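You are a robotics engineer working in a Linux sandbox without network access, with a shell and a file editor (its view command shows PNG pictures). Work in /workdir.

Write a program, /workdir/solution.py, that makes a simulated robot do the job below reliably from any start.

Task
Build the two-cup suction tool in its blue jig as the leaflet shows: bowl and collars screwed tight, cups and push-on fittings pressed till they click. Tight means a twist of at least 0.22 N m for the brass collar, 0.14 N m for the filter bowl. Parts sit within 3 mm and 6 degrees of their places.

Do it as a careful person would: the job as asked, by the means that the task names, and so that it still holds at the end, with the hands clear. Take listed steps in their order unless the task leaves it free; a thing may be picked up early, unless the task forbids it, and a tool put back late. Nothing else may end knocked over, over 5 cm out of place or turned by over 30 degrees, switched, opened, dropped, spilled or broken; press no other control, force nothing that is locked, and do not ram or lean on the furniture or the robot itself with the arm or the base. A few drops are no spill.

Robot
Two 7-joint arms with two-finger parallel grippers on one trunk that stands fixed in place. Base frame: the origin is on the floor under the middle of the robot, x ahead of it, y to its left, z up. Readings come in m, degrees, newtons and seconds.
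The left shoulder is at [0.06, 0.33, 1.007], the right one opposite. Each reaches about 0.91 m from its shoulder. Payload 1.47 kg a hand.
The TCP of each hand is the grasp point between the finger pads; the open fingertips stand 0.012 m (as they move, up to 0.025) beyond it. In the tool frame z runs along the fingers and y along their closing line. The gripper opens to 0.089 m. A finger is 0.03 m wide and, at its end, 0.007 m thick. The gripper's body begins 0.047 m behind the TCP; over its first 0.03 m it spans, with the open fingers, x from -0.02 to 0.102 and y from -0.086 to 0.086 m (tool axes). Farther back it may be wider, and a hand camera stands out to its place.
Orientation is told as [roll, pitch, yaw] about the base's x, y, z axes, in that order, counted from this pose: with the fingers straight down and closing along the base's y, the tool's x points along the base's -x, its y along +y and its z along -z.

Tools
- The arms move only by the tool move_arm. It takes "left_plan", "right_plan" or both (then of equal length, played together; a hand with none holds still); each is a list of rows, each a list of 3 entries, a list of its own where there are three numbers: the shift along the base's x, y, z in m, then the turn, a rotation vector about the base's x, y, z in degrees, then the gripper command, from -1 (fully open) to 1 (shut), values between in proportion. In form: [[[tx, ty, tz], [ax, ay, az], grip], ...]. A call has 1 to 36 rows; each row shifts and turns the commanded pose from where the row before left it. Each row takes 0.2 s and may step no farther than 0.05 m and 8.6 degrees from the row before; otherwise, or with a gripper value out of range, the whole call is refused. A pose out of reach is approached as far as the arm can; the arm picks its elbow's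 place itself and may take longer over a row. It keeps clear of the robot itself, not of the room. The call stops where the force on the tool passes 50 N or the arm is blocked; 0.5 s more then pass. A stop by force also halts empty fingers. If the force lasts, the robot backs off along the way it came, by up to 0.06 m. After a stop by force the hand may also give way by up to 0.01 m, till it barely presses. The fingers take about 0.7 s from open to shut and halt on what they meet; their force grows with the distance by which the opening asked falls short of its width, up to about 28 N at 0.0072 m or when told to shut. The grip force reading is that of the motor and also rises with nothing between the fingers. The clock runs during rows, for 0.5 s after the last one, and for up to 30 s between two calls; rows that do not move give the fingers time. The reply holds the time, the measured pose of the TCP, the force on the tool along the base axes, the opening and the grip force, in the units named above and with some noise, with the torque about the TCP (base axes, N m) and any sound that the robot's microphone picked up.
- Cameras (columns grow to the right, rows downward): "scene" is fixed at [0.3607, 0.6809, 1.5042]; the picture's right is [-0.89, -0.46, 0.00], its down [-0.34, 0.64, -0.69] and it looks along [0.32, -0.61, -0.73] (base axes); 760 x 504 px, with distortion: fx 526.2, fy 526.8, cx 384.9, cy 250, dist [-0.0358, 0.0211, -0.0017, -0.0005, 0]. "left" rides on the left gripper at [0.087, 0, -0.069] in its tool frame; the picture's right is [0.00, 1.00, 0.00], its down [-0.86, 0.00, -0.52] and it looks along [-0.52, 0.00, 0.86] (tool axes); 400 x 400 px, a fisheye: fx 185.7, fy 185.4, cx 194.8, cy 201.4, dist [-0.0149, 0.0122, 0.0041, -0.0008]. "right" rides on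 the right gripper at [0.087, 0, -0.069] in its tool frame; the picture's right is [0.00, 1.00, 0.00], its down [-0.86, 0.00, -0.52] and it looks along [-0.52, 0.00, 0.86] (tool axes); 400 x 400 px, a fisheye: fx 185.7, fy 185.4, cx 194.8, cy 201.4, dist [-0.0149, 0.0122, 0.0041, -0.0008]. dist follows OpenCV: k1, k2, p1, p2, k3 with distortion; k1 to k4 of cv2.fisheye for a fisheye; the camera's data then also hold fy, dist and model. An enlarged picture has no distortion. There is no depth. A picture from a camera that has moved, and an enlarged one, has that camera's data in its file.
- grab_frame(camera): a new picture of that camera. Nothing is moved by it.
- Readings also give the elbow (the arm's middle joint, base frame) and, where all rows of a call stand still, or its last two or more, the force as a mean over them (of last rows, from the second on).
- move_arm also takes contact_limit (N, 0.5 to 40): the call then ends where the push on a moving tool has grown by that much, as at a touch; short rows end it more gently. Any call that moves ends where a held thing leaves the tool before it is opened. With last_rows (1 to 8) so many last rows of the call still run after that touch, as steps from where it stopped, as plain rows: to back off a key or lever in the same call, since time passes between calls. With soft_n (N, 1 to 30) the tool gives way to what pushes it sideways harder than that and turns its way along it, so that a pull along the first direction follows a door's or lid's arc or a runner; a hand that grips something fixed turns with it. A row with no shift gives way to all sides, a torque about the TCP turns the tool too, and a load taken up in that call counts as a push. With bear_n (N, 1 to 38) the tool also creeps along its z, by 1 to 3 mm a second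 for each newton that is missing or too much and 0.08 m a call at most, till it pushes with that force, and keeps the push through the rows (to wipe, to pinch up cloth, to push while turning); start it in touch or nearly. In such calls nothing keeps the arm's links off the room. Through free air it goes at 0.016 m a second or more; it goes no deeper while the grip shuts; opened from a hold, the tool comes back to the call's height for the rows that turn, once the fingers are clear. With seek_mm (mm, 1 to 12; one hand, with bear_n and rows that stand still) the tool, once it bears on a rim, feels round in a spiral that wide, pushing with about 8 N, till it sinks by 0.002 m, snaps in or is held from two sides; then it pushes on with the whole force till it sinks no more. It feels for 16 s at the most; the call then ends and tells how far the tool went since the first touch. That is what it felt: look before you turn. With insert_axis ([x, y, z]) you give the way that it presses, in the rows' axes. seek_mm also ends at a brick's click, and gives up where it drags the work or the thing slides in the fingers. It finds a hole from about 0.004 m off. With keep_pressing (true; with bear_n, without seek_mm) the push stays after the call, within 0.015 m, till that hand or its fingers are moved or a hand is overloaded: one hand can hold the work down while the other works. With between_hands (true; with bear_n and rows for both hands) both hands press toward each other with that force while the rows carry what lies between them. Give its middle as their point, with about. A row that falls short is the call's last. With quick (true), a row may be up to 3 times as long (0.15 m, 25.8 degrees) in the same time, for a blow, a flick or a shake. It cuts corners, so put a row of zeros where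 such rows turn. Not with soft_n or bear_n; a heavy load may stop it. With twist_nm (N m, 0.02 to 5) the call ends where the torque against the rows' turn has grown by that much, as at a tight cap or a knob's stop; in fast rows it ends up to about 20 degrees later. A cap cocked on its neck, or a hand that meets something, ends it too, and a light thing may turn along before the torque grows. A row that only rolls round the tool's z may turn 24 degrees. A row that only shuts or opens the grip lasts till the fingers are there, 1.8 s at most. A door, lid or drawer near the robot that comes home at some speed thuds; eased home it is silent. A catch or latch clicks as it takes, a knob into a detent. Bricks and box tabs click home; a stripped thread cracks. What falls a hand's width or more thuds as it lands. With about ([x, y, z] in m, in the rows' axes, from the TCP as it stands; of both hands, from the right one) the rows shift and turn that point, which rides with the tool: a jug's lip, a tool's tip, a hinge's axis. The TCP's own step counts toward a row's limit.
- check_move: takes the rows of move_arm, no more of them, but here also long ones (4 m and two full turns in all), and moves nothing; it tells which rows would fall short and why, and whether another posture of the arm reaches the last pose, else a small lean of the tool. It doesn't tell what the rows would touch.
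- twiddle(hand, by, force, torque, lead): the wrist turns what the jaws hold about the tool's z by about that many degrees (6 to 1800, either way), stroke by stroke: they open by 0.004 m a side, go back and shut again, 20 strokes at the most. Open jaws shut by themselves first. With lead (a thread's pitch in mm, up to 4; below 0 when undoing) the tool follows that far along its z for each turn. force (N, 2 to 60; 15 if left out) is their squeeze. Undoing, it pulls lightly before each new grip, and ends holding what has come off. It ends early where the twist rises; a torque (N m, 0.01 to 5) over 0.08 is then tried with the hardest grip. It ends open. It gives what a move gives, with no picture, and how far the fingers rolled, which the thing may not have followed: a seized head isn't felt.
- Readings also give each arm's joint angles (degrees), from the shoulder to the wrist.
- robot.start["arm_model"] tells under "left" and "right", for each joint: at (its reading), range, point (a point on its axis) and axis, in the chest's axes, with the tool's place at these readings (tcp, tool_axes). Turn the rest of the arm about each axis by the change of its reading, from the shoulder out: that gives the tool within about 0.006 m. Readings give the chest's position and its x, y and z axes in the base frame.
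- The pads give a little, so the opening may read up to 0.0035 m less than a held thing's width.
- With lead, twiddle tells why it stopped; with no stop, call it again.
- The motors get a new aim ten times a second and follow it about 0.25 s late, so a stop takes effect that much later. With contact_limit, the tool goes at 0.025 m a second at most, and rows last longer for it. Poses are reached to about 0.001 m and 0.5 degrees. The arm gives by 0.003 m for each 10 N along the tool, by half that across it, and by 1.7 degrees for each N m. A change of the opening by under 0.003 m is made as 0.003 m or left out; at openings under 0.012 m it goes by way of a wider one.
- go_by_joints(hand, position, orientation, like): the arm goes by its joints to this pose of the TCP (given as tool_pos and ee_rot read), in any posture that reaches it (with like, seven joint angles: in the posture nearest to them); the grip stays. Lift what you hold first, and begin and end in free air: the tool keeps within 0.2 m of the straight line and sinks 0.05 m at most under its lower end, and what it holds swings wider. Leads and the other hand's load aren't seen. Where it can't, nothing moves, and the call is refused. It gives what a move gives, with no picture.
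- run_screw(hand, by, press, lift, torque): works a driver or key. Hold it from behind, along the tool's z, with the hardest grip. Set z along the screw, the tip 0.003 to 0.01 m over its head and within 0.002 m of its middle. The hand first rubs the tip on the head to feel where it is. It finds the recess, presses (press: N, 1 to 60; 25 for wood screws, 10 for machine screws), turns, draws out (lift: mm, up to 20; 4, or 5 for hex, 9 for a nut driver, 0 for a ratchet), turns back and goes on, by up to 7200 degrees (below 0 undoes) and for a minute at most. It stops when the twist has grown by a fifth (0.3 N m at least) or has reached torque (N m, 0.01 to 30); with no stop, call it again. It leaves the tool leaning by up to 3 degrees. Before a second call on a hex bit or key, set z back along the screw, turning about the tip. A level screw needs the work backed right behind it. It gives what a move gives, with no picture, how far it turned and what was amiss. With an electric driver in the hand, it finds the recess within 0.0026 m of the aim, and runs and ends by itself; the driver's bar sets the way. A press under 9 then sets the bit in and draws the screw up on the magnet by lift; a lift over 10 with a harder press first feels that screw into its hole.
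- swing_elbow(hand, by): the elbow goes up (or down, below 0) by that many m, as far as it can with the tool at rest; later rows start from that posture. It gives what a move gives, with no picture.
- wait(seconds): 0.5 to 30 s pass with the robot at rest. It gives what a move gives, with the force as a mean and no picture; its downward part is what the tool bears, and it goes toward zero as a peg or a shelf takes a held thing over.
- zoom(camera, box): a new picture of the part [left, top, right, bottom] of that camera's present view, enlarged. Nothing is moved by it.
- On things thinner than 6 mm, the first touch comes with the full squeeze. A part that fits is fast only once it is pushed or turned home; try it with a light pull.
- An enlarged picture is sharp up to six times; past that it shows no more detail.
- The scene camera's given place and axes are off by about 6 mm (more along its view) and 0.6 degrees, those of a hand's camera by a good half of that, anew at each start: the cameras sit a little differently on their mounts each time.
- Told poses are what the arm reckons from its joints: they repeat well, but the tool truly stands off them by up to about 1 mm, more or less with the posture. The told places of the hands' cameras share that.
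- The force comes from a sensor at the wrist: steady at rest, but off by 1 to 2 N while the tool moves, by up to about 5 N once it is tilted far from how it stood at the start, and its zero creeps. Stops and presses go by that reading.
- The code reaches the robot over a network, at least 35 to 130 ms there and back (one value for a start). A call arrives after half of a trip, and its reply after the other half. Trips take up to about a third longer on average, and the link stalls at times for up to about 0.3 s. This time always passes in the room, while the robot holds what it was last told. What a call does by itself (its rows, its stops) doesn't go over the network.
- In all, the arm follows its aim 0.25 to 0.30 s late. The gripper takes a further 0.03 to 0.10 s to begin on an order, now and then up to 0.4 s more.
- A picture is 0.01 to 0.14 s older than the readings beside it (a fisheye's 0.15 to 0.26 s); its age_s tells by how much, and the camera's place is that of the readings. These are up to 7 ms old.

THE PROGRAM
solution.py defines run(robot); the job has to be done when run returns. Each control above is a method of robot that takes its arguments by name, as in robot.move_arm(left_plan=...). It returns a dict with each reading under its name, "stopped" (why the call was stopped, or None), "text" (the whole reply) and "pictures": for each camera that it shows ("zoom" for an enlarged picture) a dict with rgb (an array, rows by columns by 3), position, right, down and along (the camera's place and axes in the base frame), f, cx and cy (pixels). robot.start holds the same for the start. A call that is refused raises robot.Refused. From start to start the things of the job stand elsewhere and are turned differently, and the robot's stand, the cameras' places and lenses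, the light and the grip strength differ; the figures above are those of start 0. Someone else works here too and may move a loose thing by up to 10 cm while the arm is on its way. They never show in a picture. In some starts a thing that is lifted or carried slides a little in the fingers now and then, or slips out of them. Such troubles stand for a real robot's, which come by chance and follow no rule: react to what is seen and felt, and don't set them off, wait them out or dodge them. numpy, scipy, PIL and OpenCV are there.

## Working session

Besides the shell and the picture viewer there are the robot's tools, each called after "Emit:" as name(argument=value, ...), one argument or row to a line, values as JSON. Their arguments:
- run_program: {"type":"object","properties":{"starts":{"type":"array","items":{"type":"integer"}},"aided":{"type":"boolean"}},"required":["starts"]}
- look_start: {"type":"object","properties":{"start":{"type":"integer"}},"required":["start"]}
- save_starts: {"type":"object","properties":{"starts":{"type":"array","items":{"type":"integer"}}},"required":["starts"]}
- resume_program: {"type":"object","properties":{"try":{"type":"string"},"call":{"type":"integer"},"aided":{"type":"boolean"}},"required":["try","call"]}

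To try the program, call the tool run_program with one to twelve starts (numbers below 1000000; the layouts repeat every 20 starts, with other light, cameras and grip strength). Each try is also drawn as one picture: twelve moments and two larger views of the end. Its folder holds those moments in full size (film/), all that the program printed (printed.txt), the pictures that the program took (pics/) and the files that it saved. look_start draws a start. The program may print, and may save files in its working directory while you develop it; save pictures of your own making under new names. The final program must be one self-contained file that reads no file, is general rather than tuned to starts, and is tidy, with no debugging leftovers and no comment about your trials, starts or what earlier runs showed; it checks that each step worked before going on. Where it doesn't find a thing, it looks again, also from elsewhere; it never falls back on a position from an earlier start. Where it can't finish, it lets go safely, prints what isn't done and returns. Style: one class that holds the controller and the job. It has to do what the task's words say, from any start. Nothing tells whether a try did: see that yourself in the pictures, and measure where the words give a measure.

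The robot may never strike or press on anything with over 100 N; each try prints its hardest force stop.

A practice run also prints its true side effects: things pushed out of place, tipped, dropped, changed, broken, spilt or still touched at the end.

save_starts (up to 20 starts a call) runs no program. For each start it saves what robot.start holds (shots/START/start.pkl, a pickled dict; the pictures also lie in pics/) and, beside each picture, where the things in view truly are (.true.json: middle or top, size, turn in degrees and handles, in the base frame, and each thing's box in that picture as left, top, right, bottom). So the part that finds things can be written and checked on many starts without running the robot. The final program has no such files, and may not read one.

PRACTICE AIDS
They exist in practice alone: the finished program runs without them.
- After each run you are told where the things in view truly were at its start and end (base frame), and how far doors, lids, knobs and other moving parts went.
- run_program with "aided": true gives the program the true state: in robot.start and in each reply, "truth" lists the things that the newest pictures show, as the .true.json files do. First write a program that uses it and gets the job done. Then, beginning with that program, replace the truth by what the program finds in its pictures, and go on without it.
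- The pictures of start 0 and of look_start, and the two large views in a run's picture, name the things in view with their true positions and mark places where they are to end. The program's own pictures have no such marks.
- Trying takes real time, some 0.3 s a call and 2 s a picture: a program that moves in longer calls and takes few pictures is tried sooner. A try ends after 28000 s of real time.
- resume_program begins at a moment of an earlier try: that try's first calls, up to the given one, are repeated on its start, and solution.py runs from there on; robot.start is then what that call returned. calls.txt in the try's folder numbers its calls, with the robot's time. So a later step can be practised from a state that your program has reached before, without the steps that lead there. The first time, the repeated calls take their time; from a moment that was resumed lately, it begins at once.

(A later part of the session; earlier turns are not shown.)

View /workdir/dev/m.png

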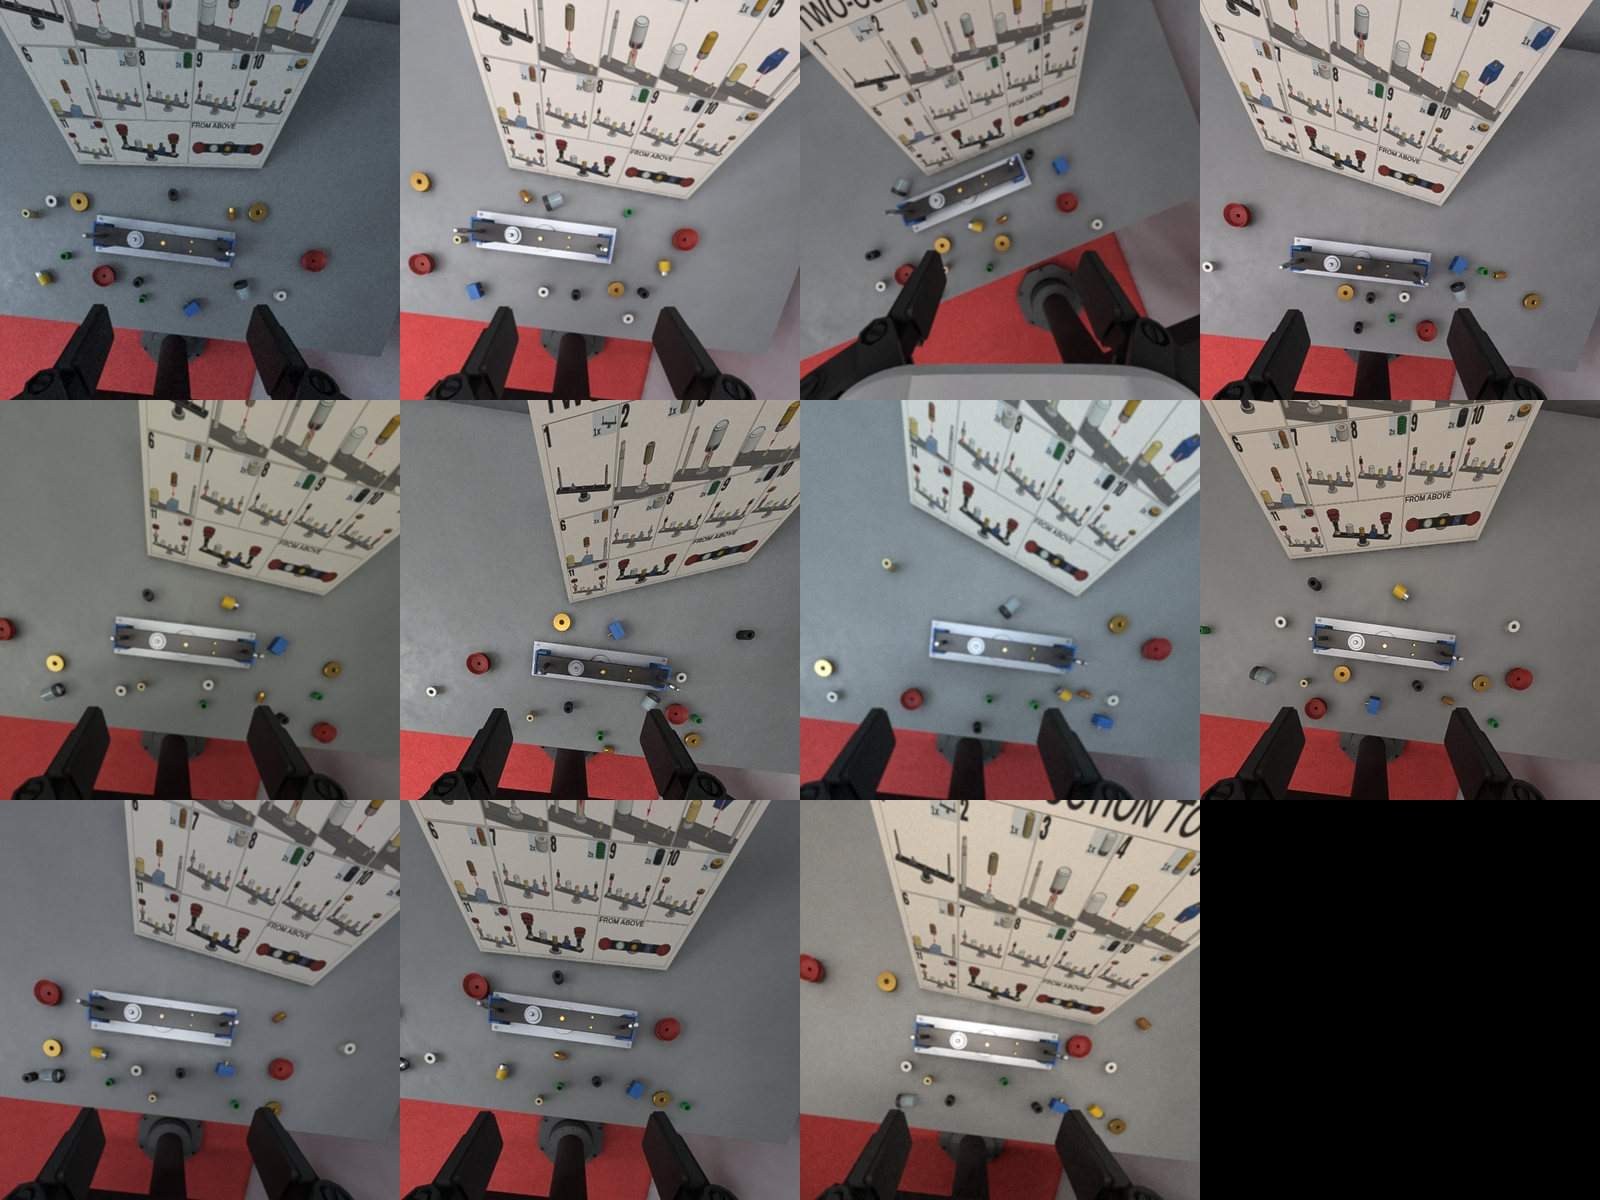

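```bash
cd /workdir; ls; ls dev dev/src; cat dev/build.py; cat dev/src/p0_head.py dev/src/p0b_kinds.py
```

```text
dev
pics
runs
shots
solution.py
start0
dev:
a1.py
a2.py
a3.py
a4.py
a5.py
a6.py
a7.py
a8.py
base.py
build.py
e1.py
e10.py
e2.py
e3.py
e4.py
e5.py
e6.py
e7.py
e8.py
e9.py
kin.py
leaflet.png
logs.py
m.png
m2.png
maps.py
mont.py
scenes0.png
scenes1.png
src
t1.py
t2.py
t3.py
t4.py
util.py
vt.py

dev/src:
p0_head.py
p0b_kinds.py
p1_motion.py
p2_vision.py
p3_look.py
x_collect.py
x_log.py
import sys
src=''.join(open(f'/workdir/dev/src/{n}').read() if '/' not in n else open(n).read() for n in sys.argv[2:])
open(sys.argv[1],'w').write(src)
"""Builds the two-cup suction tool in its jig, step by step as the leaflet shows.

A pose is (x, y, z, yaw, tilt): the TCP, the heading of the hand and its lean about the closing
line, in m and degrees. A body is a part, the jig or the leaflet: a kind, a position and axes.
"""
from functools import lru_cache
from types import SimpleNamespace as Record

import cv2
import numpy as np
from scipy.spatial.transform import Rotation

MM = 0.001
UP = np.array([0.0, 0.0, 1.0])
HANDS = ("left", "right")
OPEN = 0.089
CAMERA_AT = np.array([0.087, 0.0, -0.069])
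CAMERA_AXES = np.array([[0, 1, 0], [-0.8555, 0, -0.5178], [-0.5178, 0, 0.8555]]).T
UPRIGHT_ARM = [0, 0, 0, 90, 0, 70, 0]


def turn(vector):
    """The matrix of a rotation vector in degrees."""
    return Rotation.from_rotvec(vector, degrees=True).as_matrix()


def attitude(poses):
    """The tool's axes at one pose or many."""
    yaw, tilt = np.radians(poses[..., 3]), np.radians(poses[..., 4])
    cy, sy, ct, st = np.cos(yaw), np.sin(yaw), np.cos(tilt), np.sin(tilt)
    rows = [[-cy * ct, -sy, -cy * st], [-sy * ct, cy, -sy * st], [st, 0 * st, -ct]]
    return np.moveaxis(np.array(rows), (0, 1), (-2, -1))


def heading(vector):
    return np.degrees(np.arctan2(vector[..., 1], vector[..., 0]))


def wrap(angle):
    return (angle + 180) % 360 - 180


def raised(pose, height):
    return pose + np.array([0, 0, height, 0, 0])


def between(start, goal, pace=0.04, swing=7.5):
    """Evenly spaced poses after start, up to goal."""
    step = goal - start
    count = int(np.ceil(max(np.linalg.norm(step[:3]) / pace, np.hypot(*step[3:]) / swing, 1)))
    return start + np.arange(1, count + 1)[:, None] / count * step


def box(xs, ys, zs, paint=None, axes=np.eye(3), origin=(0, 0, 0)):
    """A solid from its extents in mm."""
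    low, high = np.sort(np.array([xs, ys, zs], float)).T * MM
    return Record(centre=np.array(origin) * MM + axes @ (low + high) / 2, axes=axes,
                  half=(high - low) / 2, round=False, paint=paint)


def drum(radius, zs, paint=None, x=0, y=0):
    """An upright cylinder, in mm."""
    solid = box((x - radius, x + radius), (y - radius, y + radius), zs, paint)
    solid.round = True
    return solid


def placed(solids, position, axes, margin=0.0):
    """The solids of a body, moved to its place and grown by a margin."""
    return [Record(centre=position + axes @ s.centre, axes=axes @ s.axes, half=s.half + margin,
                   round=s.round, paint=s.paint) for s in solids]


def distance(points, solid):
    """Signed distances of points from a solid."""
    local = (points - solid.centre) @ solid.axes
    if solid.round:
        over = np.stack([np.hypot(local[:, 0], local[:, 1]) - solid.half[0],
                         np.abs(local[:, 2]) - solid.half[2]], 1)
    else:
        over = np.abs(local) - solid.half
    return np.linalg.norm(np.maximum(over, 0), axis=1) + np.minimum(over.max(1), 0)


def skin(solid, spacing):
    """Points on the surface of a solid, its edges included."""
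    counts = np.ceil(2 * solid.half / spacing).astype(int) + 1
    grid = np.stack(np.meshgrid(*(np.linspace(-1, 1, n) for n in counts)), -1).reshape(-1, 3)
    grid = grid[np.abs(grid).max(1) > 0.999]
    if solid.round:
        flat = grid[:, :2]
        flat *= (np.abs(flat).max(1) / np.maximum(np.hypot(*flat.T), 1e-9))[:, None]
    return solid.centre + (grid * solid.half) @ solid.axes.T


def fingertip(width):
    """How far the fingertips stand beyond the TCP at an opening."""
    return np.sqrt(0.055 ** 2 - (width / 2 - 0.009) ** 2) - 0.030


def hand_solids(width):
    """Fingers, links, body and camera of a hand, in the tool's axes."""
    half, tip = width / 2 / MM, fingertip(width) / MM
    knuckle = np.array([54 + 0.74 * half, np.interp(half, (0, 27, 45), (-41, -55, -72))])
    solids = [box((-27, 27), (-52, 52), (-82, -47)), box((-35, 35), (-52, 52), (-135, -82)),
              box((-58, -33), (-15, 15), (-120, -83)),
              box((-14, 14), (-14, 14), (-27, 0), axes=turn([0, -31, 0]), origin=(84, 0, -73)),
              box((-60, 0), (-6, 6), (-6, 6), axes=turn([0, -33, 0]), origin=(82, 0, -90))]
    for side in (-1, 1):
        solids.append(box((-15.5, 15.5), side * np.array([half, half + 7]), (tip - 11, tip)))
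        solids.append(box((-15.5, 15.5), side * np.array([half, half + 14]), (tip - 40, tip - 11)))
        solids.append(box((-15, 15), side * np.array([half, half + 18]), (-50, tip - 40)))
        for start in (np.array([half + 18, tip - 45]), np.array([50, knuckle[1] - 22])):
            span = (knuckle - start) * (side, 1)
            axes = turn([np.degrees(np.arctan2(span[1], span[0])), 0, 0])
            inward = side * (-10 if span[1] < 0 else 10)
            solids.append(box((-8, 8), (0, np.hypot(*span)), (0, inward), axes=axes,
                              origin=(0, side * start[0], start[1])))
    return solids


@lru_cache(maxsize=None)
def hand_points(millimetres):
    """Points on the outside of a hand at an opening."""
    return np.vstack([skin(solid, 0.007 if solid.centre[2] > -0.09 else 0.014)
                      for solid in hand_solids(millimetres * MM)])


def hidden(points, eye, solids):
    """Which points lie behind or inside any of the solids, seen from the eye."""
    result = np.zeros(len(points), bool)
    for solid in solids:
        half = solid.half - 0.3 * MM
        if half.min() <= 0:
            continue
        start, ray = (eye - solid.centre) @ solid.axes, (points - eye) @ solid.axes + 1e-12
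        ends = np.sort([(-half - start) / ray, (half - start) / ray], 0)
        enter, leave = ends[0].max(1), ends[1].min(1)
        if solid.round:
            a, b = (ray[:, :2] ** 2).sum(1), ray[:, :2] @ start[:2]
            square = b ** 2 - a * (start[:2] @ start[:2] - half[0] ** 2)
            root = np.sqrt(np.maximum(square, 0))
            enter, leave = np.maximum(enter, (-b - root) / a), np.minimum(leave, (-b + root) / a)
        result |= (enter < leave) & (enter < 1) & (leave > 0)
    return result


def contours(solid, eye, spacing):
    """Points on the edges and the outline of a solid, and the edges' directions there."""
    half, points, ways, lines = solid.half, [], [], []
    if solid.round:
        angles = np.linspace(0, 2 * np.pi, max(12, int(2 * np.pi * half[0] / spacing)), endpoint=False)
        ring = np.stack([np.cos(angles), np.sin(angles), 0 * angles], 1)
        for level in {-half[2], half[2]}:
            points.append(ring * half[0] + level * UP)
            ways.append(np.cross(UP, ring))
        local = (eye - solid.centre) @ solid.axes
        spread = np.arccos(min(half[0] / np.hypot(*local[:2]), 1))
        for angle in np.arctan2(local[1], local[0]) + np.array([-spread, spread]):
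            lines.append((half[0] * np.array([np.cos(angle), np.sin(angle), 0]), 2))
    else:
        lines = [(np.roll([0, a, b], axis) * half, axis) for axis in range(3) for a in (-1, 1) for b in (-1, 1)]
    for middle, axis in lines:
        count = int(2 * half[axis] / spacing)
        way = np.tile(np.eye(3)[axis], (count, 1))
        points.append(middle + way * ((np.arange(count)[:, None] + 0.5) / max(count, 1) * 2 - 1) * half[axis])
        ways.append(way)
    return solid.centre + np.vstack(points) @ solid.axes.T, np.vstack(ways) @ solid.axes.T


def pixels(view, points):
    local = (points - view.position) @ view.axes
    return view.f * local[..., :2] / np.maximum(local[..., 2:], 0.01) + view.middle


def sample(image, places):
    """The image's values at pixel places of any shape."""
    flat = places.reshape(-1, 2).astype(np.float32)
    padded = np.vstack([flat, np.zeros((-len(flat) % 512, 2), np.float32)]).reshape(-1, 512, 2)
    values = cv2.remap(image, padded, None, cv2.INTER_LINEAR, borderMode=cv2.BORDER_REPLICATE)
    return values.reshape(-1, *image.shape[2:])[:len(flat)].reshape(*places.shape[:-1], *image.shape[2:])


def moved(points, change, pivot, axes=np.eye(3)):
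    """Points after a shift (mm) and a turn (degrees) about a pivot, both told in the given axes."""
    return (points - pivot) @ turn(axes @ change[3:6]).T + pivot + axes @ change[:3] * MM


def stack(paint, radius, low, high, below=0.0, above=0.0, x=0, y=0):
    """A cylinder with chamfers at its lower and upper ends, in mm."""
    solids = [drum(radius, (low + below, high - above), paint, x, y)]
    if below:
        solids.append(drum(radius - below, (low, low + below), paint, x, y))
    if above:
        solids.append(drum(radius - above, (high - above, high), paint, x, y))
    return solids


def bore(radius, *levels, x=0):
    """The rims of a hole."""
    return [drum(radius, (level, level), "hole", x) for level in levels]


BAR = ([box((-19, 19), (-147, 147), (-10, 0), "black"), drum(18, (0, 1.5), "steel", y=60)]
       + stack("steel", 13.5, 1.5, 9, 0, 0.8, y=60) + stack("steel", 4, 9, 23, 0, 1.2, y=60)
       + stack("brass", 5, 0, 11, 0, 1.5)
       + [s for x in (-9.5, 9.5) for s in stack("brass", 3, 0, 11, 0, 1.2, x, -60)]
       + [s for y in (-125, 125) for s in stack("steel", 5, 0, 79, y=y) + stack("steel", 4, 79, 91, 0, 1.5, y=y)])
STAND = [box((-44, 44), (-169, 169), (-66, -60), "steel"), drum(31.5, (-52, -44), "steel"), drum(18, (-44, -10), "black")]
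STAND += [box((-26.5, 26.5), (126 * side, 154 * side), (-60, -1), "blue") for side in (-1, 1)]
SCREWS = [drum(4, (-60, -56), x=x, y=y) for x in (-36, 36) for y in (-161, 161)]
KINDS = {"jig": Record(look=BAR, hull=BAR + STAND + SCREWS)}
```

```bash
cd /workdir; cat dev/src/p1_motion.py
```

```text
class Builder:
    """Drives both arms and their cameras through the job."""

    def __init__(self, robot):
        self.robot = robot
        self.now = robot.start
        self.heard = ""
        self.arms = {hand: self.describe_arm(hand) for hand in HANDS}
        self.table = Record(z=0.74, front=0.3, sides=(-0.54, 0.8))
        self.jig = None
        self.leaflet = None
        self.loose = []
        self.mounted = []

    # ---- arms: readings and plain moves

    def describe_arm(self, hand):
        model, chest = self.robot.start["arm_model"][hand], np.array(self.now["chest position"])
        axes = np.array(model["axis"], float)
        points = np.array(model["point"]) + chest
        side = np.sign(points[0, 1])
        return Record(zero=np.radians(model["at"]), limits=np.radians(model["range"]).T,
                      points=points, axes=axes / np.linalg.norm(axes, axis=1)[:, None],
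                      tcp=np.array(model["tcp"]) + chest, tool=np.array(model["tool_axes"]).T,
                      shoulder=points[0], rest=np.array([0.36, side * 0.39, 1.08, 180, 0]),
                      parked=False, yaw=180.0, opening=OPEN, load=None, lens=None,
                      eye=np.zeros(6))

    def call(self, control, **arguments):
        reply = getattr(self.robot, control)(**arguments)
        if "left_tool_pos" in reply:
            self.now = reply
            self.heard += " ".join(line for line in reply["text"].splitlines() if "heard" in line)
        return reply

    def tool(self, hand):
        """The measured position and axes of the tool."""
        axes = Rotation.from_euler("xyz", self.now[hand + "_ee_rot"], degrees=True).as_matrix()
        return np.array(self.now[hand + "_tool_pos"]), axes * (-1, 1, -1)

    def pose(self, hand):
        """The measured pose, its yaw counted on from the last one asked for."""
        position, axes = self.tool(hand)
        yaw = self.arms[hand].yaw + wrap(heading(axes[:, 1]) - 90 - self.arms[hand].yaw)
        return np.array([*position, yaw, np.degrees(np.arctan2(axes[2, 0], -axes[2, 2]))])

    def joints(self, hand):
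        return np.radians(self.now[hand + "_joint angles"])

    def width(self, hand):
        return self.now[hand + "_width"]

    def wrench(self, hand):
        """Force and torque on the resting tool."""
        self.call("wait", seconds=0.5)
        return np.array([*self.now[hand + "_force"], *self.now[hand + "_moment"]])

    def play(self, hand, rows, **limits):
        """Plays rows of a shift and a turn; tells whether all of them ran."""
        command = 1 - 2 * self.arms[hand].opening / OPEN
        rows = [[[float(v) for v in shift], [float(v) for v in spin], float(command)]
                for shift, spin in rows]
        self.arms[hand].parked = False
        for first in range(0, len(rows), 36):
            if self.call("move_arm", **{hand + "_plan": rows[first:first + 36]}, **limits)["stopped"]:
                return False
        return True

    def rows(self, hand, poses):
        position, axes = self.tool(hand)
        places = np.vstack([position, poses[:, :3]])
        frames = np.concatenate([axes[None], attitude(poses)])
        spins = Rotation.from_matrix(frames[1:] @ frames[:-1].transpose(0, 2, 1))
        return list(zip(np.diff(places, axis=0), spins.as_rotvec(degrees=True)))

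    def move(self, hand, poses, settle=1, **limits):
        """Runs the tool through poses, one a row; tells whether it got to the last."""
        rows = self.rows(hand, poses) + [(np.zeros(3), np.zeros(3))] * settle
        done = self.play(hand, rows, **limits)
        if done:
            self.arms[hand].yaw = poses[-1, 3]
        else:
            nearest = np.abs(wrap(poses[:, 3] - self.pose(hand)[3])).argmin()
            self.arms[hand].yaw = poses[nearest, 3]
        return done

    def line(self, hand, goal, pace=0.04, **limits):
        return self.move(hand, between(self.pose(hand), goal, pace), **limits)

    def shift(self, hand, vector, pace=0.04, **limits):
        """Shifts the commanded pose, so that a push in force stays."""
        count = int(np.ceil(max(np.linalg.norm(vector) / pace, 1)))
        return self.play(hand, [(np.array(vector) / count, np.zeros(3))] * count, **limits)

    def grip(self, hand, opening):
        self.arms[hand].opening = float(np.clip(opening, 0, OPEN))
        self.shift(hand, np.zeros(3))

    # ---- arms: kinematics, clearance and travel

    def forward(self, hand, joints):
        """Tool position, tool axes, Jacobian and joint places for rows of joint angles."""
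        arm = self.arms[hand]
        frame, offset = np.tile(np.eye(3), (len(joints), 1, 1)), np.zeros((len(joints), 3))
        spins = Rotation.from_rotvec(((joints - arm.zero)[..., None] * arm.axes).reshape(-1, 3))
        spins = spins.as_matrix().reshape(-1, 7, 3, 3)
        axes, places = np.empty((2, len(joints), 7, 3))
        for i in range(7):
            axes[:, i], places[:, i] = frame @ arm.axes[i], frame @ arm.points[i] + offset
            frame = frame @ spins[:, i]
            offset = places[:, i] - frame @ arm.points[i]
        position = frame @ arm.tcp + offset
        jacobian = np.concatenate([np.cross(axes, position[:, None] - places), 0.3 * axes], 2)
        return position, frame @ arm.tool, jacobian.transpose(0, 2, 1), places

    def nearer(self, hand, joints, poses, straighten=0.0):
        """One least-norm step of the joints toward poses, and the miss before it."""
        position, axes, jacobian, _ = self.forward(hand, joints)
        spin = Rotation.from_matrix(attitude(poses) @ axes.transpose(0, 2, 1)).as_rotvec()
        miss = np.hstack([poses[:, :3] - position, 0.3 * spin])
        bias = -straighten * joints * (0, 0, 1, 0, 0, 0, 0)
        wanted = miss[..., None] - jacobian @ bias[..., None]
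        gram = jacobian @ jacobian.transpose(0, 2, 1) + 1e-4 * np.eye(6)
        step = bias + (jacobian.transpose(0, 2, 1) @ np.linalg.solve(gram, wanted))[..., 0]
        step /= np.maximum(np.abs(step).max(1, keepdims=True) / 0.6, 1)
        return joints + step, np.linalg.norm(miss, axis=1)

    def solve(self, hand, poses):
        """Elbow-up joint angles for poses, and their strain: infinite where out of reach."""
        joints = np.tile(np.radians(UPRIGHT_ARM), (len(poses), 1))
        position = self.forward(hand, joints[:1])[0][0]
        start = np.array([*position, 180, 0])
        for share in np.minimum(np.arange(1, 13) / 8, 1):
            joints, miss = self.nearer(hand, joints, start + share * (poses - start), 0.3)
        degrees = np.degrees(joints)
        strain = (np.maximum(70 - degrees[:, 3], 0) / 25) ** 2 + (degrees[:, 2] / 50) ** 2
        strain += (degrees[:, 4] / 100) ** 2 + (np.maximum(np.abs(degrees[:, 6]) - 130, 0) / 40) ** 2
        return joints, np.where((miss < 0.002) & self.sound(hand, joints, 0.14), strain, np.inf)

    def follow(self, hand, joints, poses):
        """The joint angles that the arm takes through poses, or None if it cannot."""
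        joints, path = joints[None], []
        for pose in poses:
            for _ in range(6):
                joints, miss = self.nearer(hand, joints, pose[None])
                if miss[0] < 0.003:
                    break
            if miss[0] > 0.003 or (path and np.abs(joints[0] - path[-1]).max() > 0.7):
                return None
            path.append(joints[0])
        return np.array(path) if self.sound(hand, np.array(path), 0.04).all() else None

    def sound(self, hand, joints, spare):
        """Whether postures keep off the joints' limits and the arm's links off the room."""
        low, high = self.arms[hand].limits
        good = ((joints > low + spare) & (joints < high - spare)).all(1)
        good &= joints[:, 3] > np.radians(35) + spare
        position, axes, _, places = self.forward(hand, joints)
        elbow, wrist, along = places[:, 3], places[:, 4], axes[..., 2]
        balls = [(elbow, 0.1), ((elbow + wrist) / 2, 0.08), (wrist, 0.085),
                 (position - 0.25 * along, 0.055), (position - 0.17 * along, 0.05)]
        solids = self.obstacles()
        for centre, radius in balls:
            good &= centre[:, 2] - radius > self.table.z + 0.01
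            good &= centre[:, 1] - radius > self.table.sides[0]
            good &= self.gap(centre[:, None], solids, radius + 0.01) > radius
        return good

    def obstacles(self, without=()):
        """The solids of all that is known to stand on the table, with margins."""
        if self.jig is None:
            return [box((300, 1300), (-900, 900), (700, 930)), box((820, 1300), (-900, 900), (700, 1040))]
        bodies = [(self.jig, 0.002), (self.leaflet, 0.01)]
        bodies += [(part, 0.002) for part in self.mounted] + [(part, 0.003) for part in self.loose]
        return [solid for body, margin in bodies if body and not any(body is b for b in without)
                for solid in placed(KINDS[body.kind].hull, body.position, body.axes, margin)]

    @staticmethod
    def gap(clouds, solids, far):
        """The least distance from each cloud of points to any solid, up to far."""
        least = np.full(len(clouds), far, float)
        points = clouds.reshape(-1, 3)
        low, high = points.min(0), points.max(0)
        for solid in solids:
            reach = np.abs(solid.axes) @ solid.half + far
            if (solid.centre + reach < low).any() or (solid.centre - reach > high).any():
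                continue
            near = np.flatnonzero(points[:, 2] < solid.centre[2] + reach[2])
            near = near[(np.abs(points[near, :2] - solid.centre[:2]) < reach[:2]).all(1)]
            if len(near):
                np.minimum.at(least, near // clouds.shape[1], distance(points[near], solid))
        return least

    def clearance(self, poses, points, without=(), far=0.015):
        """How far points that ride with the tool stay from the things on the table."""
        clouds = poses[:, None, :3] + points @ attitude(poses).transpose(0, 2, 1)
        least = self.gap(clouds, self.obstacles(without), far)
        least[clouds[..., 2].min(1) < self.table.z + MM] = -1
        return least

    def outline(self, hand):
        """Points on the hand and on what it holds."""
        points, load = hand_points(round(self.width(hand) / MM)), self.arms[hand].load
        return points if load is None else np.vstack([points, self.cargo(load)])

    @staticmethod
    def cargo(body):
        return np.vstack([skin(s, 0.007) for s in placed(KINDS[body.kind].hull, body.position, body.axes)])

    def ways(self, hand, start, goal):
        """Lists of corner poses from start to goal, the plainest first."""
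        shoulder = self.arms[hand].shoulder

        def drawn_in(pose, level):
            arm = pose[:2] - shoulder[:2]
            arm *= min(1, 0.55 / np.linalg.norm(arm))
            return np.array([*(shoulder[:2] + arm), level, pose[3], 0])

        lowest = max(start[2], goal[2])
        levels = [lowest] + [z for z in self.table.z + np.array([0.13, 0.23, 0.27, 0.34]) if z > lowest]
        for level in levels:
            over_start, over_goal = raised(start, level - start[2]), raised(goal, level - goal[2])
            inner = [drawn_in(start, level), drawn_in(goal, level)]
            yield [over_start, over_goal, goal]
            yield [over_start, drawn_in((start + goal) / 2, level), over_goal, goal]
            yield [over_start, *inner, over_goal, goal]
            yield [*inner, goal]

    def routes(self, hand, joints, start, goal, points):
        """The clear ways from start to goal, as rows of poses with the joint angles at the end."""
        margin = min(0.012, self.clearance(np.array([start, goal]), points).min() - MM)
        for corners in self.ways(hand, start, goal):
            legs = [(a, b) for a, b in zip([start] + corners, corners) if np.abs(a - b).max() > 1e-4]
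            legs = legs or [(start, goal)]
            if all(self.clearance(between(a, b, 0.015, 6), points).min() >= margin for a, b in legs):
                poses = np.vstack([np.vstack([between(a, b), b]) for a, b in legs])
                path = self.follow(hand, joints, poses)
                if path is not None:
                    yield poses, path[-1]

    def in_reach(self, hand, poses):
        """Asks the robot whether it would get through poses."""
        stride = -(-len(poses) // 36)
        rows = self.rows(hand, poses[::-stride][::-1])
        plan = [[shift.tolist(), spin.tolist(), 0] for shift, spin in rows]
        return "fall short" not in self.robot.check_move(**{hand + "_plan": plan})["text"]

    def travel(self, hand, goal, must=True):
        """Takes a hand through free air to a pose, with the other hand out of its way."""
        if goal is not self.arms[hand].rest:
            self.park(HANDS[1 - HANDS.index(hand)])
        for poses, _ in self.routes(hand, self.joints(hand), self.pose(hand), goal, self.outline(hand)):
            if self.in_reach(hand, poses):
                if self.move(hand, poses, settle=2):
                    return True
                raise RuntimeError(f"the {hand} arm was stopped on its way: {self.now['stopped']}")
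        if must:
            raise RuntimeError(f"the {hand} arm has no clear way")
        return False

    def park(self, hand):
        """Brings an arm to its rest pose, elbow up."""
        arm = self.arms[hand]
        if arm.parked:
            return
        if self.pose(hand)[2] < self.table.z + 0.29 or self.pose(hand)[0] > 0.65:
            self.travel(hand, arm.rest)
        posture = self.solve(hand, arm.rest[None])[0][0]
        if np.abs(self.joints(hand) - posture).max() > 0.2:
            self.call("go_by_joints", hand=hand, position=arm.rest[:3].tolist(),
                      orientation=[0, 0, 180], like=np.degrees(posture).tolist())
        arm.yaw, arm.parked = 180.0, True
```

```bash
cd /workdir; cat dev/src/p2_vision.py dev/src/p3_look.py dev/src/x_log.py dev/src/x_collect.py
```

```text
    # ---- cameras: pictures and the fitting of edges

    def view(self, hand, picture):
        """A picture with its camera's corrected place, ready for measuring."""
        image = cv2.GaussianBlur(picture["rgb"].astype(np.float32), (0, 0), 0.7)
        told = np.array([picture["right"], picture["down"], picture["along"]]).T
        view = Record(hand=hand, image=image / np.median(image), f=picture["f"], told=(picture["position"], told),
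                      middle=np.array([picture["cx"], picture["cy"]]), tool=self.tool(hand),
                      fingers=placed(hand_solids(self.width(hand))[5:] + hand_solids(0)[:1], *self.tool(hand), 1.5 * MM))
        return self.corrected(view, self.arms[hand].eye)

    @staticmethod
    def corrected(view, eye):
        position, axes = view.told
        view.position, view.axes = position + axes @ eye[:3] * MM, axes @ turn(eye[3:])
        return view

    def zoom(self, hand, points):
        """An enlarged picture that holds the given points."""
        arm = self.arms[hand]
        arm.lens = arm.lens or self.robot.grab_frame(camera=hand)["pictures"][hand]
        position, axes = self.tool(hand)
        local = (points - position - axes @ CAMERA_AT) @ axes @ CAMERA_AXES
        flat = np.clip(local[:, :2] / np.maximum(local[:, 2:], 0.02), -1.4, 1.4)
        middle, half = (flat.max(0) + flat.min(0)) / 2, max(np.ptp(flat, axis=0).max() / 2, 0.17)
        corners = middle + half * np.array([[[-1, -1], [-1, 1]], [[1, -1], [1, 1]]])
        radius = np.linalg.norm(corners, axis=2, keepdims=True) + 1e-9
        bent = corners / radius * np.arctan(radius) * arm.lens["f"] + (arm.lens["cx"], arm.lens["cy"])
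        edges = bent[0, :, 0].max(), bent[:, 0, 1].max(), bent[1, :, 0].min(), bent[:, 1, 1].min()
        reply = self.robot.zoom(camera=hand, box=[int(round(v)) for v in np.clip(edges, 0, 400)])
        return self.view(hand, reply["pictures"]["zoom"])

    @staticmethod
    def edges(view, solids, others=()):
        """The points of the solids' edges that a view should show, with their normals in it."""
        scale = np.linalg.norm(solids[0].centre - view.position) / view.f
        found = [contours(solid, view.position, max(4 * scale, 0.8 * MM)) for solid in solids]
        points, ways = np.vstack([f[0] for f in found]), np.vstack([f[1] for f in found])
        places = pixels(view, points)
        along = pixels(view, points + 0.1 * MM * ways) - places
        keep = ((places > 6) & (places < np.array(view.image.shape[1::-1]) - 6)).all(1)
        keep &= ~hidden(points, view.position, [*solids, *others, *view.fingers])
        normals = along[keep][:, ::-1] * (1, -1)
        return Record(view=view, points=points[keep],
                      normals=normals / (np.linalg.norm(normals, axis=1, keepdims=True) + 1e-12))

    @staticmethod
    def contrast(edge, places):
        """From 0 to 1: how clearly the picture changes across the edges, put at these places."""
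        image, normals = edge.view.image, 1.5 * edge.normals
        across = np.linalg.norm(sample(image, places + normals) - sample(image, places - normals), axis=-1)
        normals = normals[:, ::-1] * (1, -1)
        along = np.linalg.norm(sample(image, places + normals) - sample(image, places - normals), axis=-1)
        excess = np.maximum(across - along, 0)
        return excess / (excess + 0.2)

    @staticmethod
    def seek(edge, places, reach):
        """The offsets in pixels from places to the likeliest edges across them, and their weights."""
        steps = np.arange(-np.ceil(2 * reach + 2), np.ceil(2 * reach + 2) + 0.1, 0.5)
        lines = places[:, None] + steps[:, None] * edge.normals[:, None]
        aside = (edge.normals[:, ::-1] * (1, -1))[:, None]
        profile = sum(sample(edge.view.image, lines + side * aside) for side in (-1.5, 0, 1.5)) / 3
        slope = np.linalg.norm(profile[:, 4:] - profile[:, :-4], axis=2)
        left, mid, right = slope[:, :-2], slope[:, 1:-1], slope[:, 2:]
        merit = mid / (mid + 0.15) * ((mid >= left) & (mid > right)) * np.exp(-0.5 * (steps[3:-3] / reach) ** 2)
        index = np.arange(len(places)), merit.argmax(1)
        left, mid, right = left[index], mid[index], right[index]
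        offsets = steps[3:-3][index[1]] + 0.25 * np.clip((right - left) / (2 * mid - left - right + 1e-9), -1, 1)
        return offsets, (mid / (mid + 0.15)) ** 2 * (merit[index] > 0.02)

    def fit(self, edges, where, spread, start=None, reaches=(4, 3, 2, 1.5, 1.5)):
        """The change that lays edges best onto their pictures, and the share that then lies on one.

        where(edge, change) gives an edge's pixels; spread tells how far each unknown may well be off.
        """
        spread = np.array(spread, float)
        change = np.zeros(len(spread)) if start is None else np.array(start, float)
        free = np.flatnonzero(spread)
        for reach in reaches:
            places = [where(edge, change) for edge in edges]
            offsets, weights = map(np.concatenate, zip(*(self.seek(e, p, reach) for e, p in zip(edges, places))))
            slopes = np.array([np.concatenate([((where(e, change + nudge) - p) * e.normals).sum(1) / 0.01
                                               for e, p in zip(edges, places)])
                               for nudge in 0.01 * np.eye(len(spread))[free]]).T
            step = np.zeros(len(free))
            for _ in range(4):
                trust = weights / (1 + ((offsets - slopes @ step) / (0.5 * reach)) ** 2) ** 2
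                normal = slopes.T @ (slopes * trust[:, None]) + np.diag(spread[free] ** -2)
                step = np.linalg.solve(normal, slopes.T @ (trust * offsets) - change[free] / spread[free] ** 2)
            change[free] += step
        share = np.mean((np.abs(offsets - slopes @ step) < 1.5) & (weights > 0.12)) if len(offsets) else 0.0
        return change, share

    def search(self, edge, where, changes):
        """The one of many changes that brings edges onto the most contrast."""
        places = np.array([where(edge, change) for change in changes])
        return changes[self.contrast(edge, places).mean(1).argmax()]

    # ---- cameras: where to look from

    def viewpoints(self, hand, point, bearings, tilts, ranges, slants):
        """Poses from which a hand's camera looks at a point, each with its strain and line of sight.

        A bearing is a yaw counted from the arm's direction; a slant lies between fingers and sight.
        """
        bearing, tilt, far, slant = (a.ravel() for a in np.meshgrid(bearings, tilts, ranges, np.radians(slants)))
        poses = np.zeros((len(far), 5))
        poses[:, 3], poses[:, 4] = heading(point - self.arms[hand].shoulder) + bearing, tilt
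        axes = attitude(poses)
        sight = np.cos(slant)[:, None] * axes[..., 2] - np.sin(slant)[:, None] * axes[..., 0]
        poses[:, :3] = point - far[:, None] * sight - axes @ CAMERA_AT
        return poses, self.solve(hand, poses)[1], sight

    def go_to_best(self, hand, poses, costs):
        """Travels to the cheapest pose that is clear and can be got to."""
        tried = 0
        for index in np.argsort(costs)[:min(np.isfinite(costs).sum(), 60)]:
            if self.clearance(poses[index][None], self.outline(hand), far=0.03)[0] > 0.025:
                if self.travel(hand, poses[index], must=False):
                    return True
                tried += 1
                if tried == 4:
                    break
        return False

    def look_down(self, hand, point, height, bearings=(150, 180, 210)):
        """Brings a hand's camera as nearly above a point as it will go."""
        poses, strain, sight = self.viewpoints(hand, point, bearings, (10, 20, 30, 40), height, (10, 20))
        turning = np.abs(poses[:, 3] - self.pose(hand)[3]) / 400
        return self.go_to_best(hand, poses, strain + 6 * np.hypot(*sight[:, :2].T) ** 2 + turning)

    @staticmethod
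    def square(point, half):
        return point + half * np.array([[1, 1, 0], [1, -1, 0], [-1, 1, 0], [-1, -1, 0]])

    def bar_views(self, hand):
        """Pictures of both halves of the bar from four sides."""
        views, jig = [], self.jig
        for bearings, lean in (((20, 35, 50), -20), ((100, 120, 140), 10), ((170, 190, 210), 35), ((310, 325, 340), -20)):
            poses, strain, _ = self.viewpoints(hand, jig.position, bearings, lean + np.arange(-15, 16, 5),
                                               (0.26, 0.29, 0.33), (5, 15, 25))
            far = np.linalg.norm(poses[:, :3] - jig.position, axis=1)
            if self.go_to_best(hand, poses, strain + np.abs(poses[:, 4] - lean) / 20 + 10 * far):
                for side in (-1, 1):
                    ends = np.array([[x, y * side, z] for x, y, z in ((-30, 0, 0), (30, 0, 0), (-30, 158, 0), (30, 158, 0), (0, 135, 100))])
                    views.append(self.zoom(hand, jig.position + ends * MM @ jig.axes.T))
        return views


import pickle
class Logged(Builder):
    tag = ''
    def __init__(self, robot):
        self.log = []; self.truth = robot.start.get('truth')
        outer = self
        class Proxy:
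            start = robot.start; Refused = robot.Refused
            def __getattr__(s, name):
                def f(**k):
                    r = getattr(robot, name)(**k)
                    if r.get('pictures'): outer.truth = r.get('truth'); outer.box = k.get('box')
                    outer.calls += 1
                    return r
                return f
        self.calls = 0
        super().__init__(Proxy())
    def view(self, hand, picture):
        pic = dict(picture); pic['rgb'] = cv2.imencode('.png', pic['rgb'])[1]
        self.log.append(dict(tag=self.tag, hand=hand, pic=pic, tool=self.tool(hand), width=self.width(hand), truth=self.truth, box=self.box,
                             q=self.now[hand + '_joint angles'], call=self.calls, eye=self.arms[hand].eye.copy(), time=self.now['time']))
        return super().view(hand, picture)
    def save(self): pickle.dump(self.log, open('log.pkl', 'wb'))

def run(robot):
    b = Logged(robot)
    for h in HANDS: b.park(h)
    b.tag = 'over'; p = np.array([0.70, 0.06, 0.74])
    b.look_down('left', p, 0.46); b.zoom('left', b.square(p, 0.42))
    bar = np.array([t for t in b.truth if t['name'] == 'tool bar'][0]['centre']); bar[2] = 0.806
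    b.jig = Record(kind='jig', position=bar, axes=np.eye(3)); b.table.sides = (bar[1] - 0.66, 1)
    KINDS['leaflet'] = Record(hull=[box((0, 400), (-500, 500), (0, 280))])
    b.leaflet = Record(kind='leaflet', position=np.array([bar[0] + 0.19, bar[1], 0.74]), axes=np.eye(3))
    for h, side in (('left', 1), ('right', -1)):
        b.tag = 'bar'; b.bar_views(h); b.tag = 'survey'
        for dx, dy in ((0.08, 0.13), (0.08, 0.39), (-0.16, 0.39), (-0.16, 0.13)):
            p = np.array([bar[0] + dx, bar[1] + side * dy, 0.74])
            if b.look_down(h, p, 0.38): b.zoom(h, b.square(p, 0.16))
            else: print('no view', h, p)
    b.save()
```

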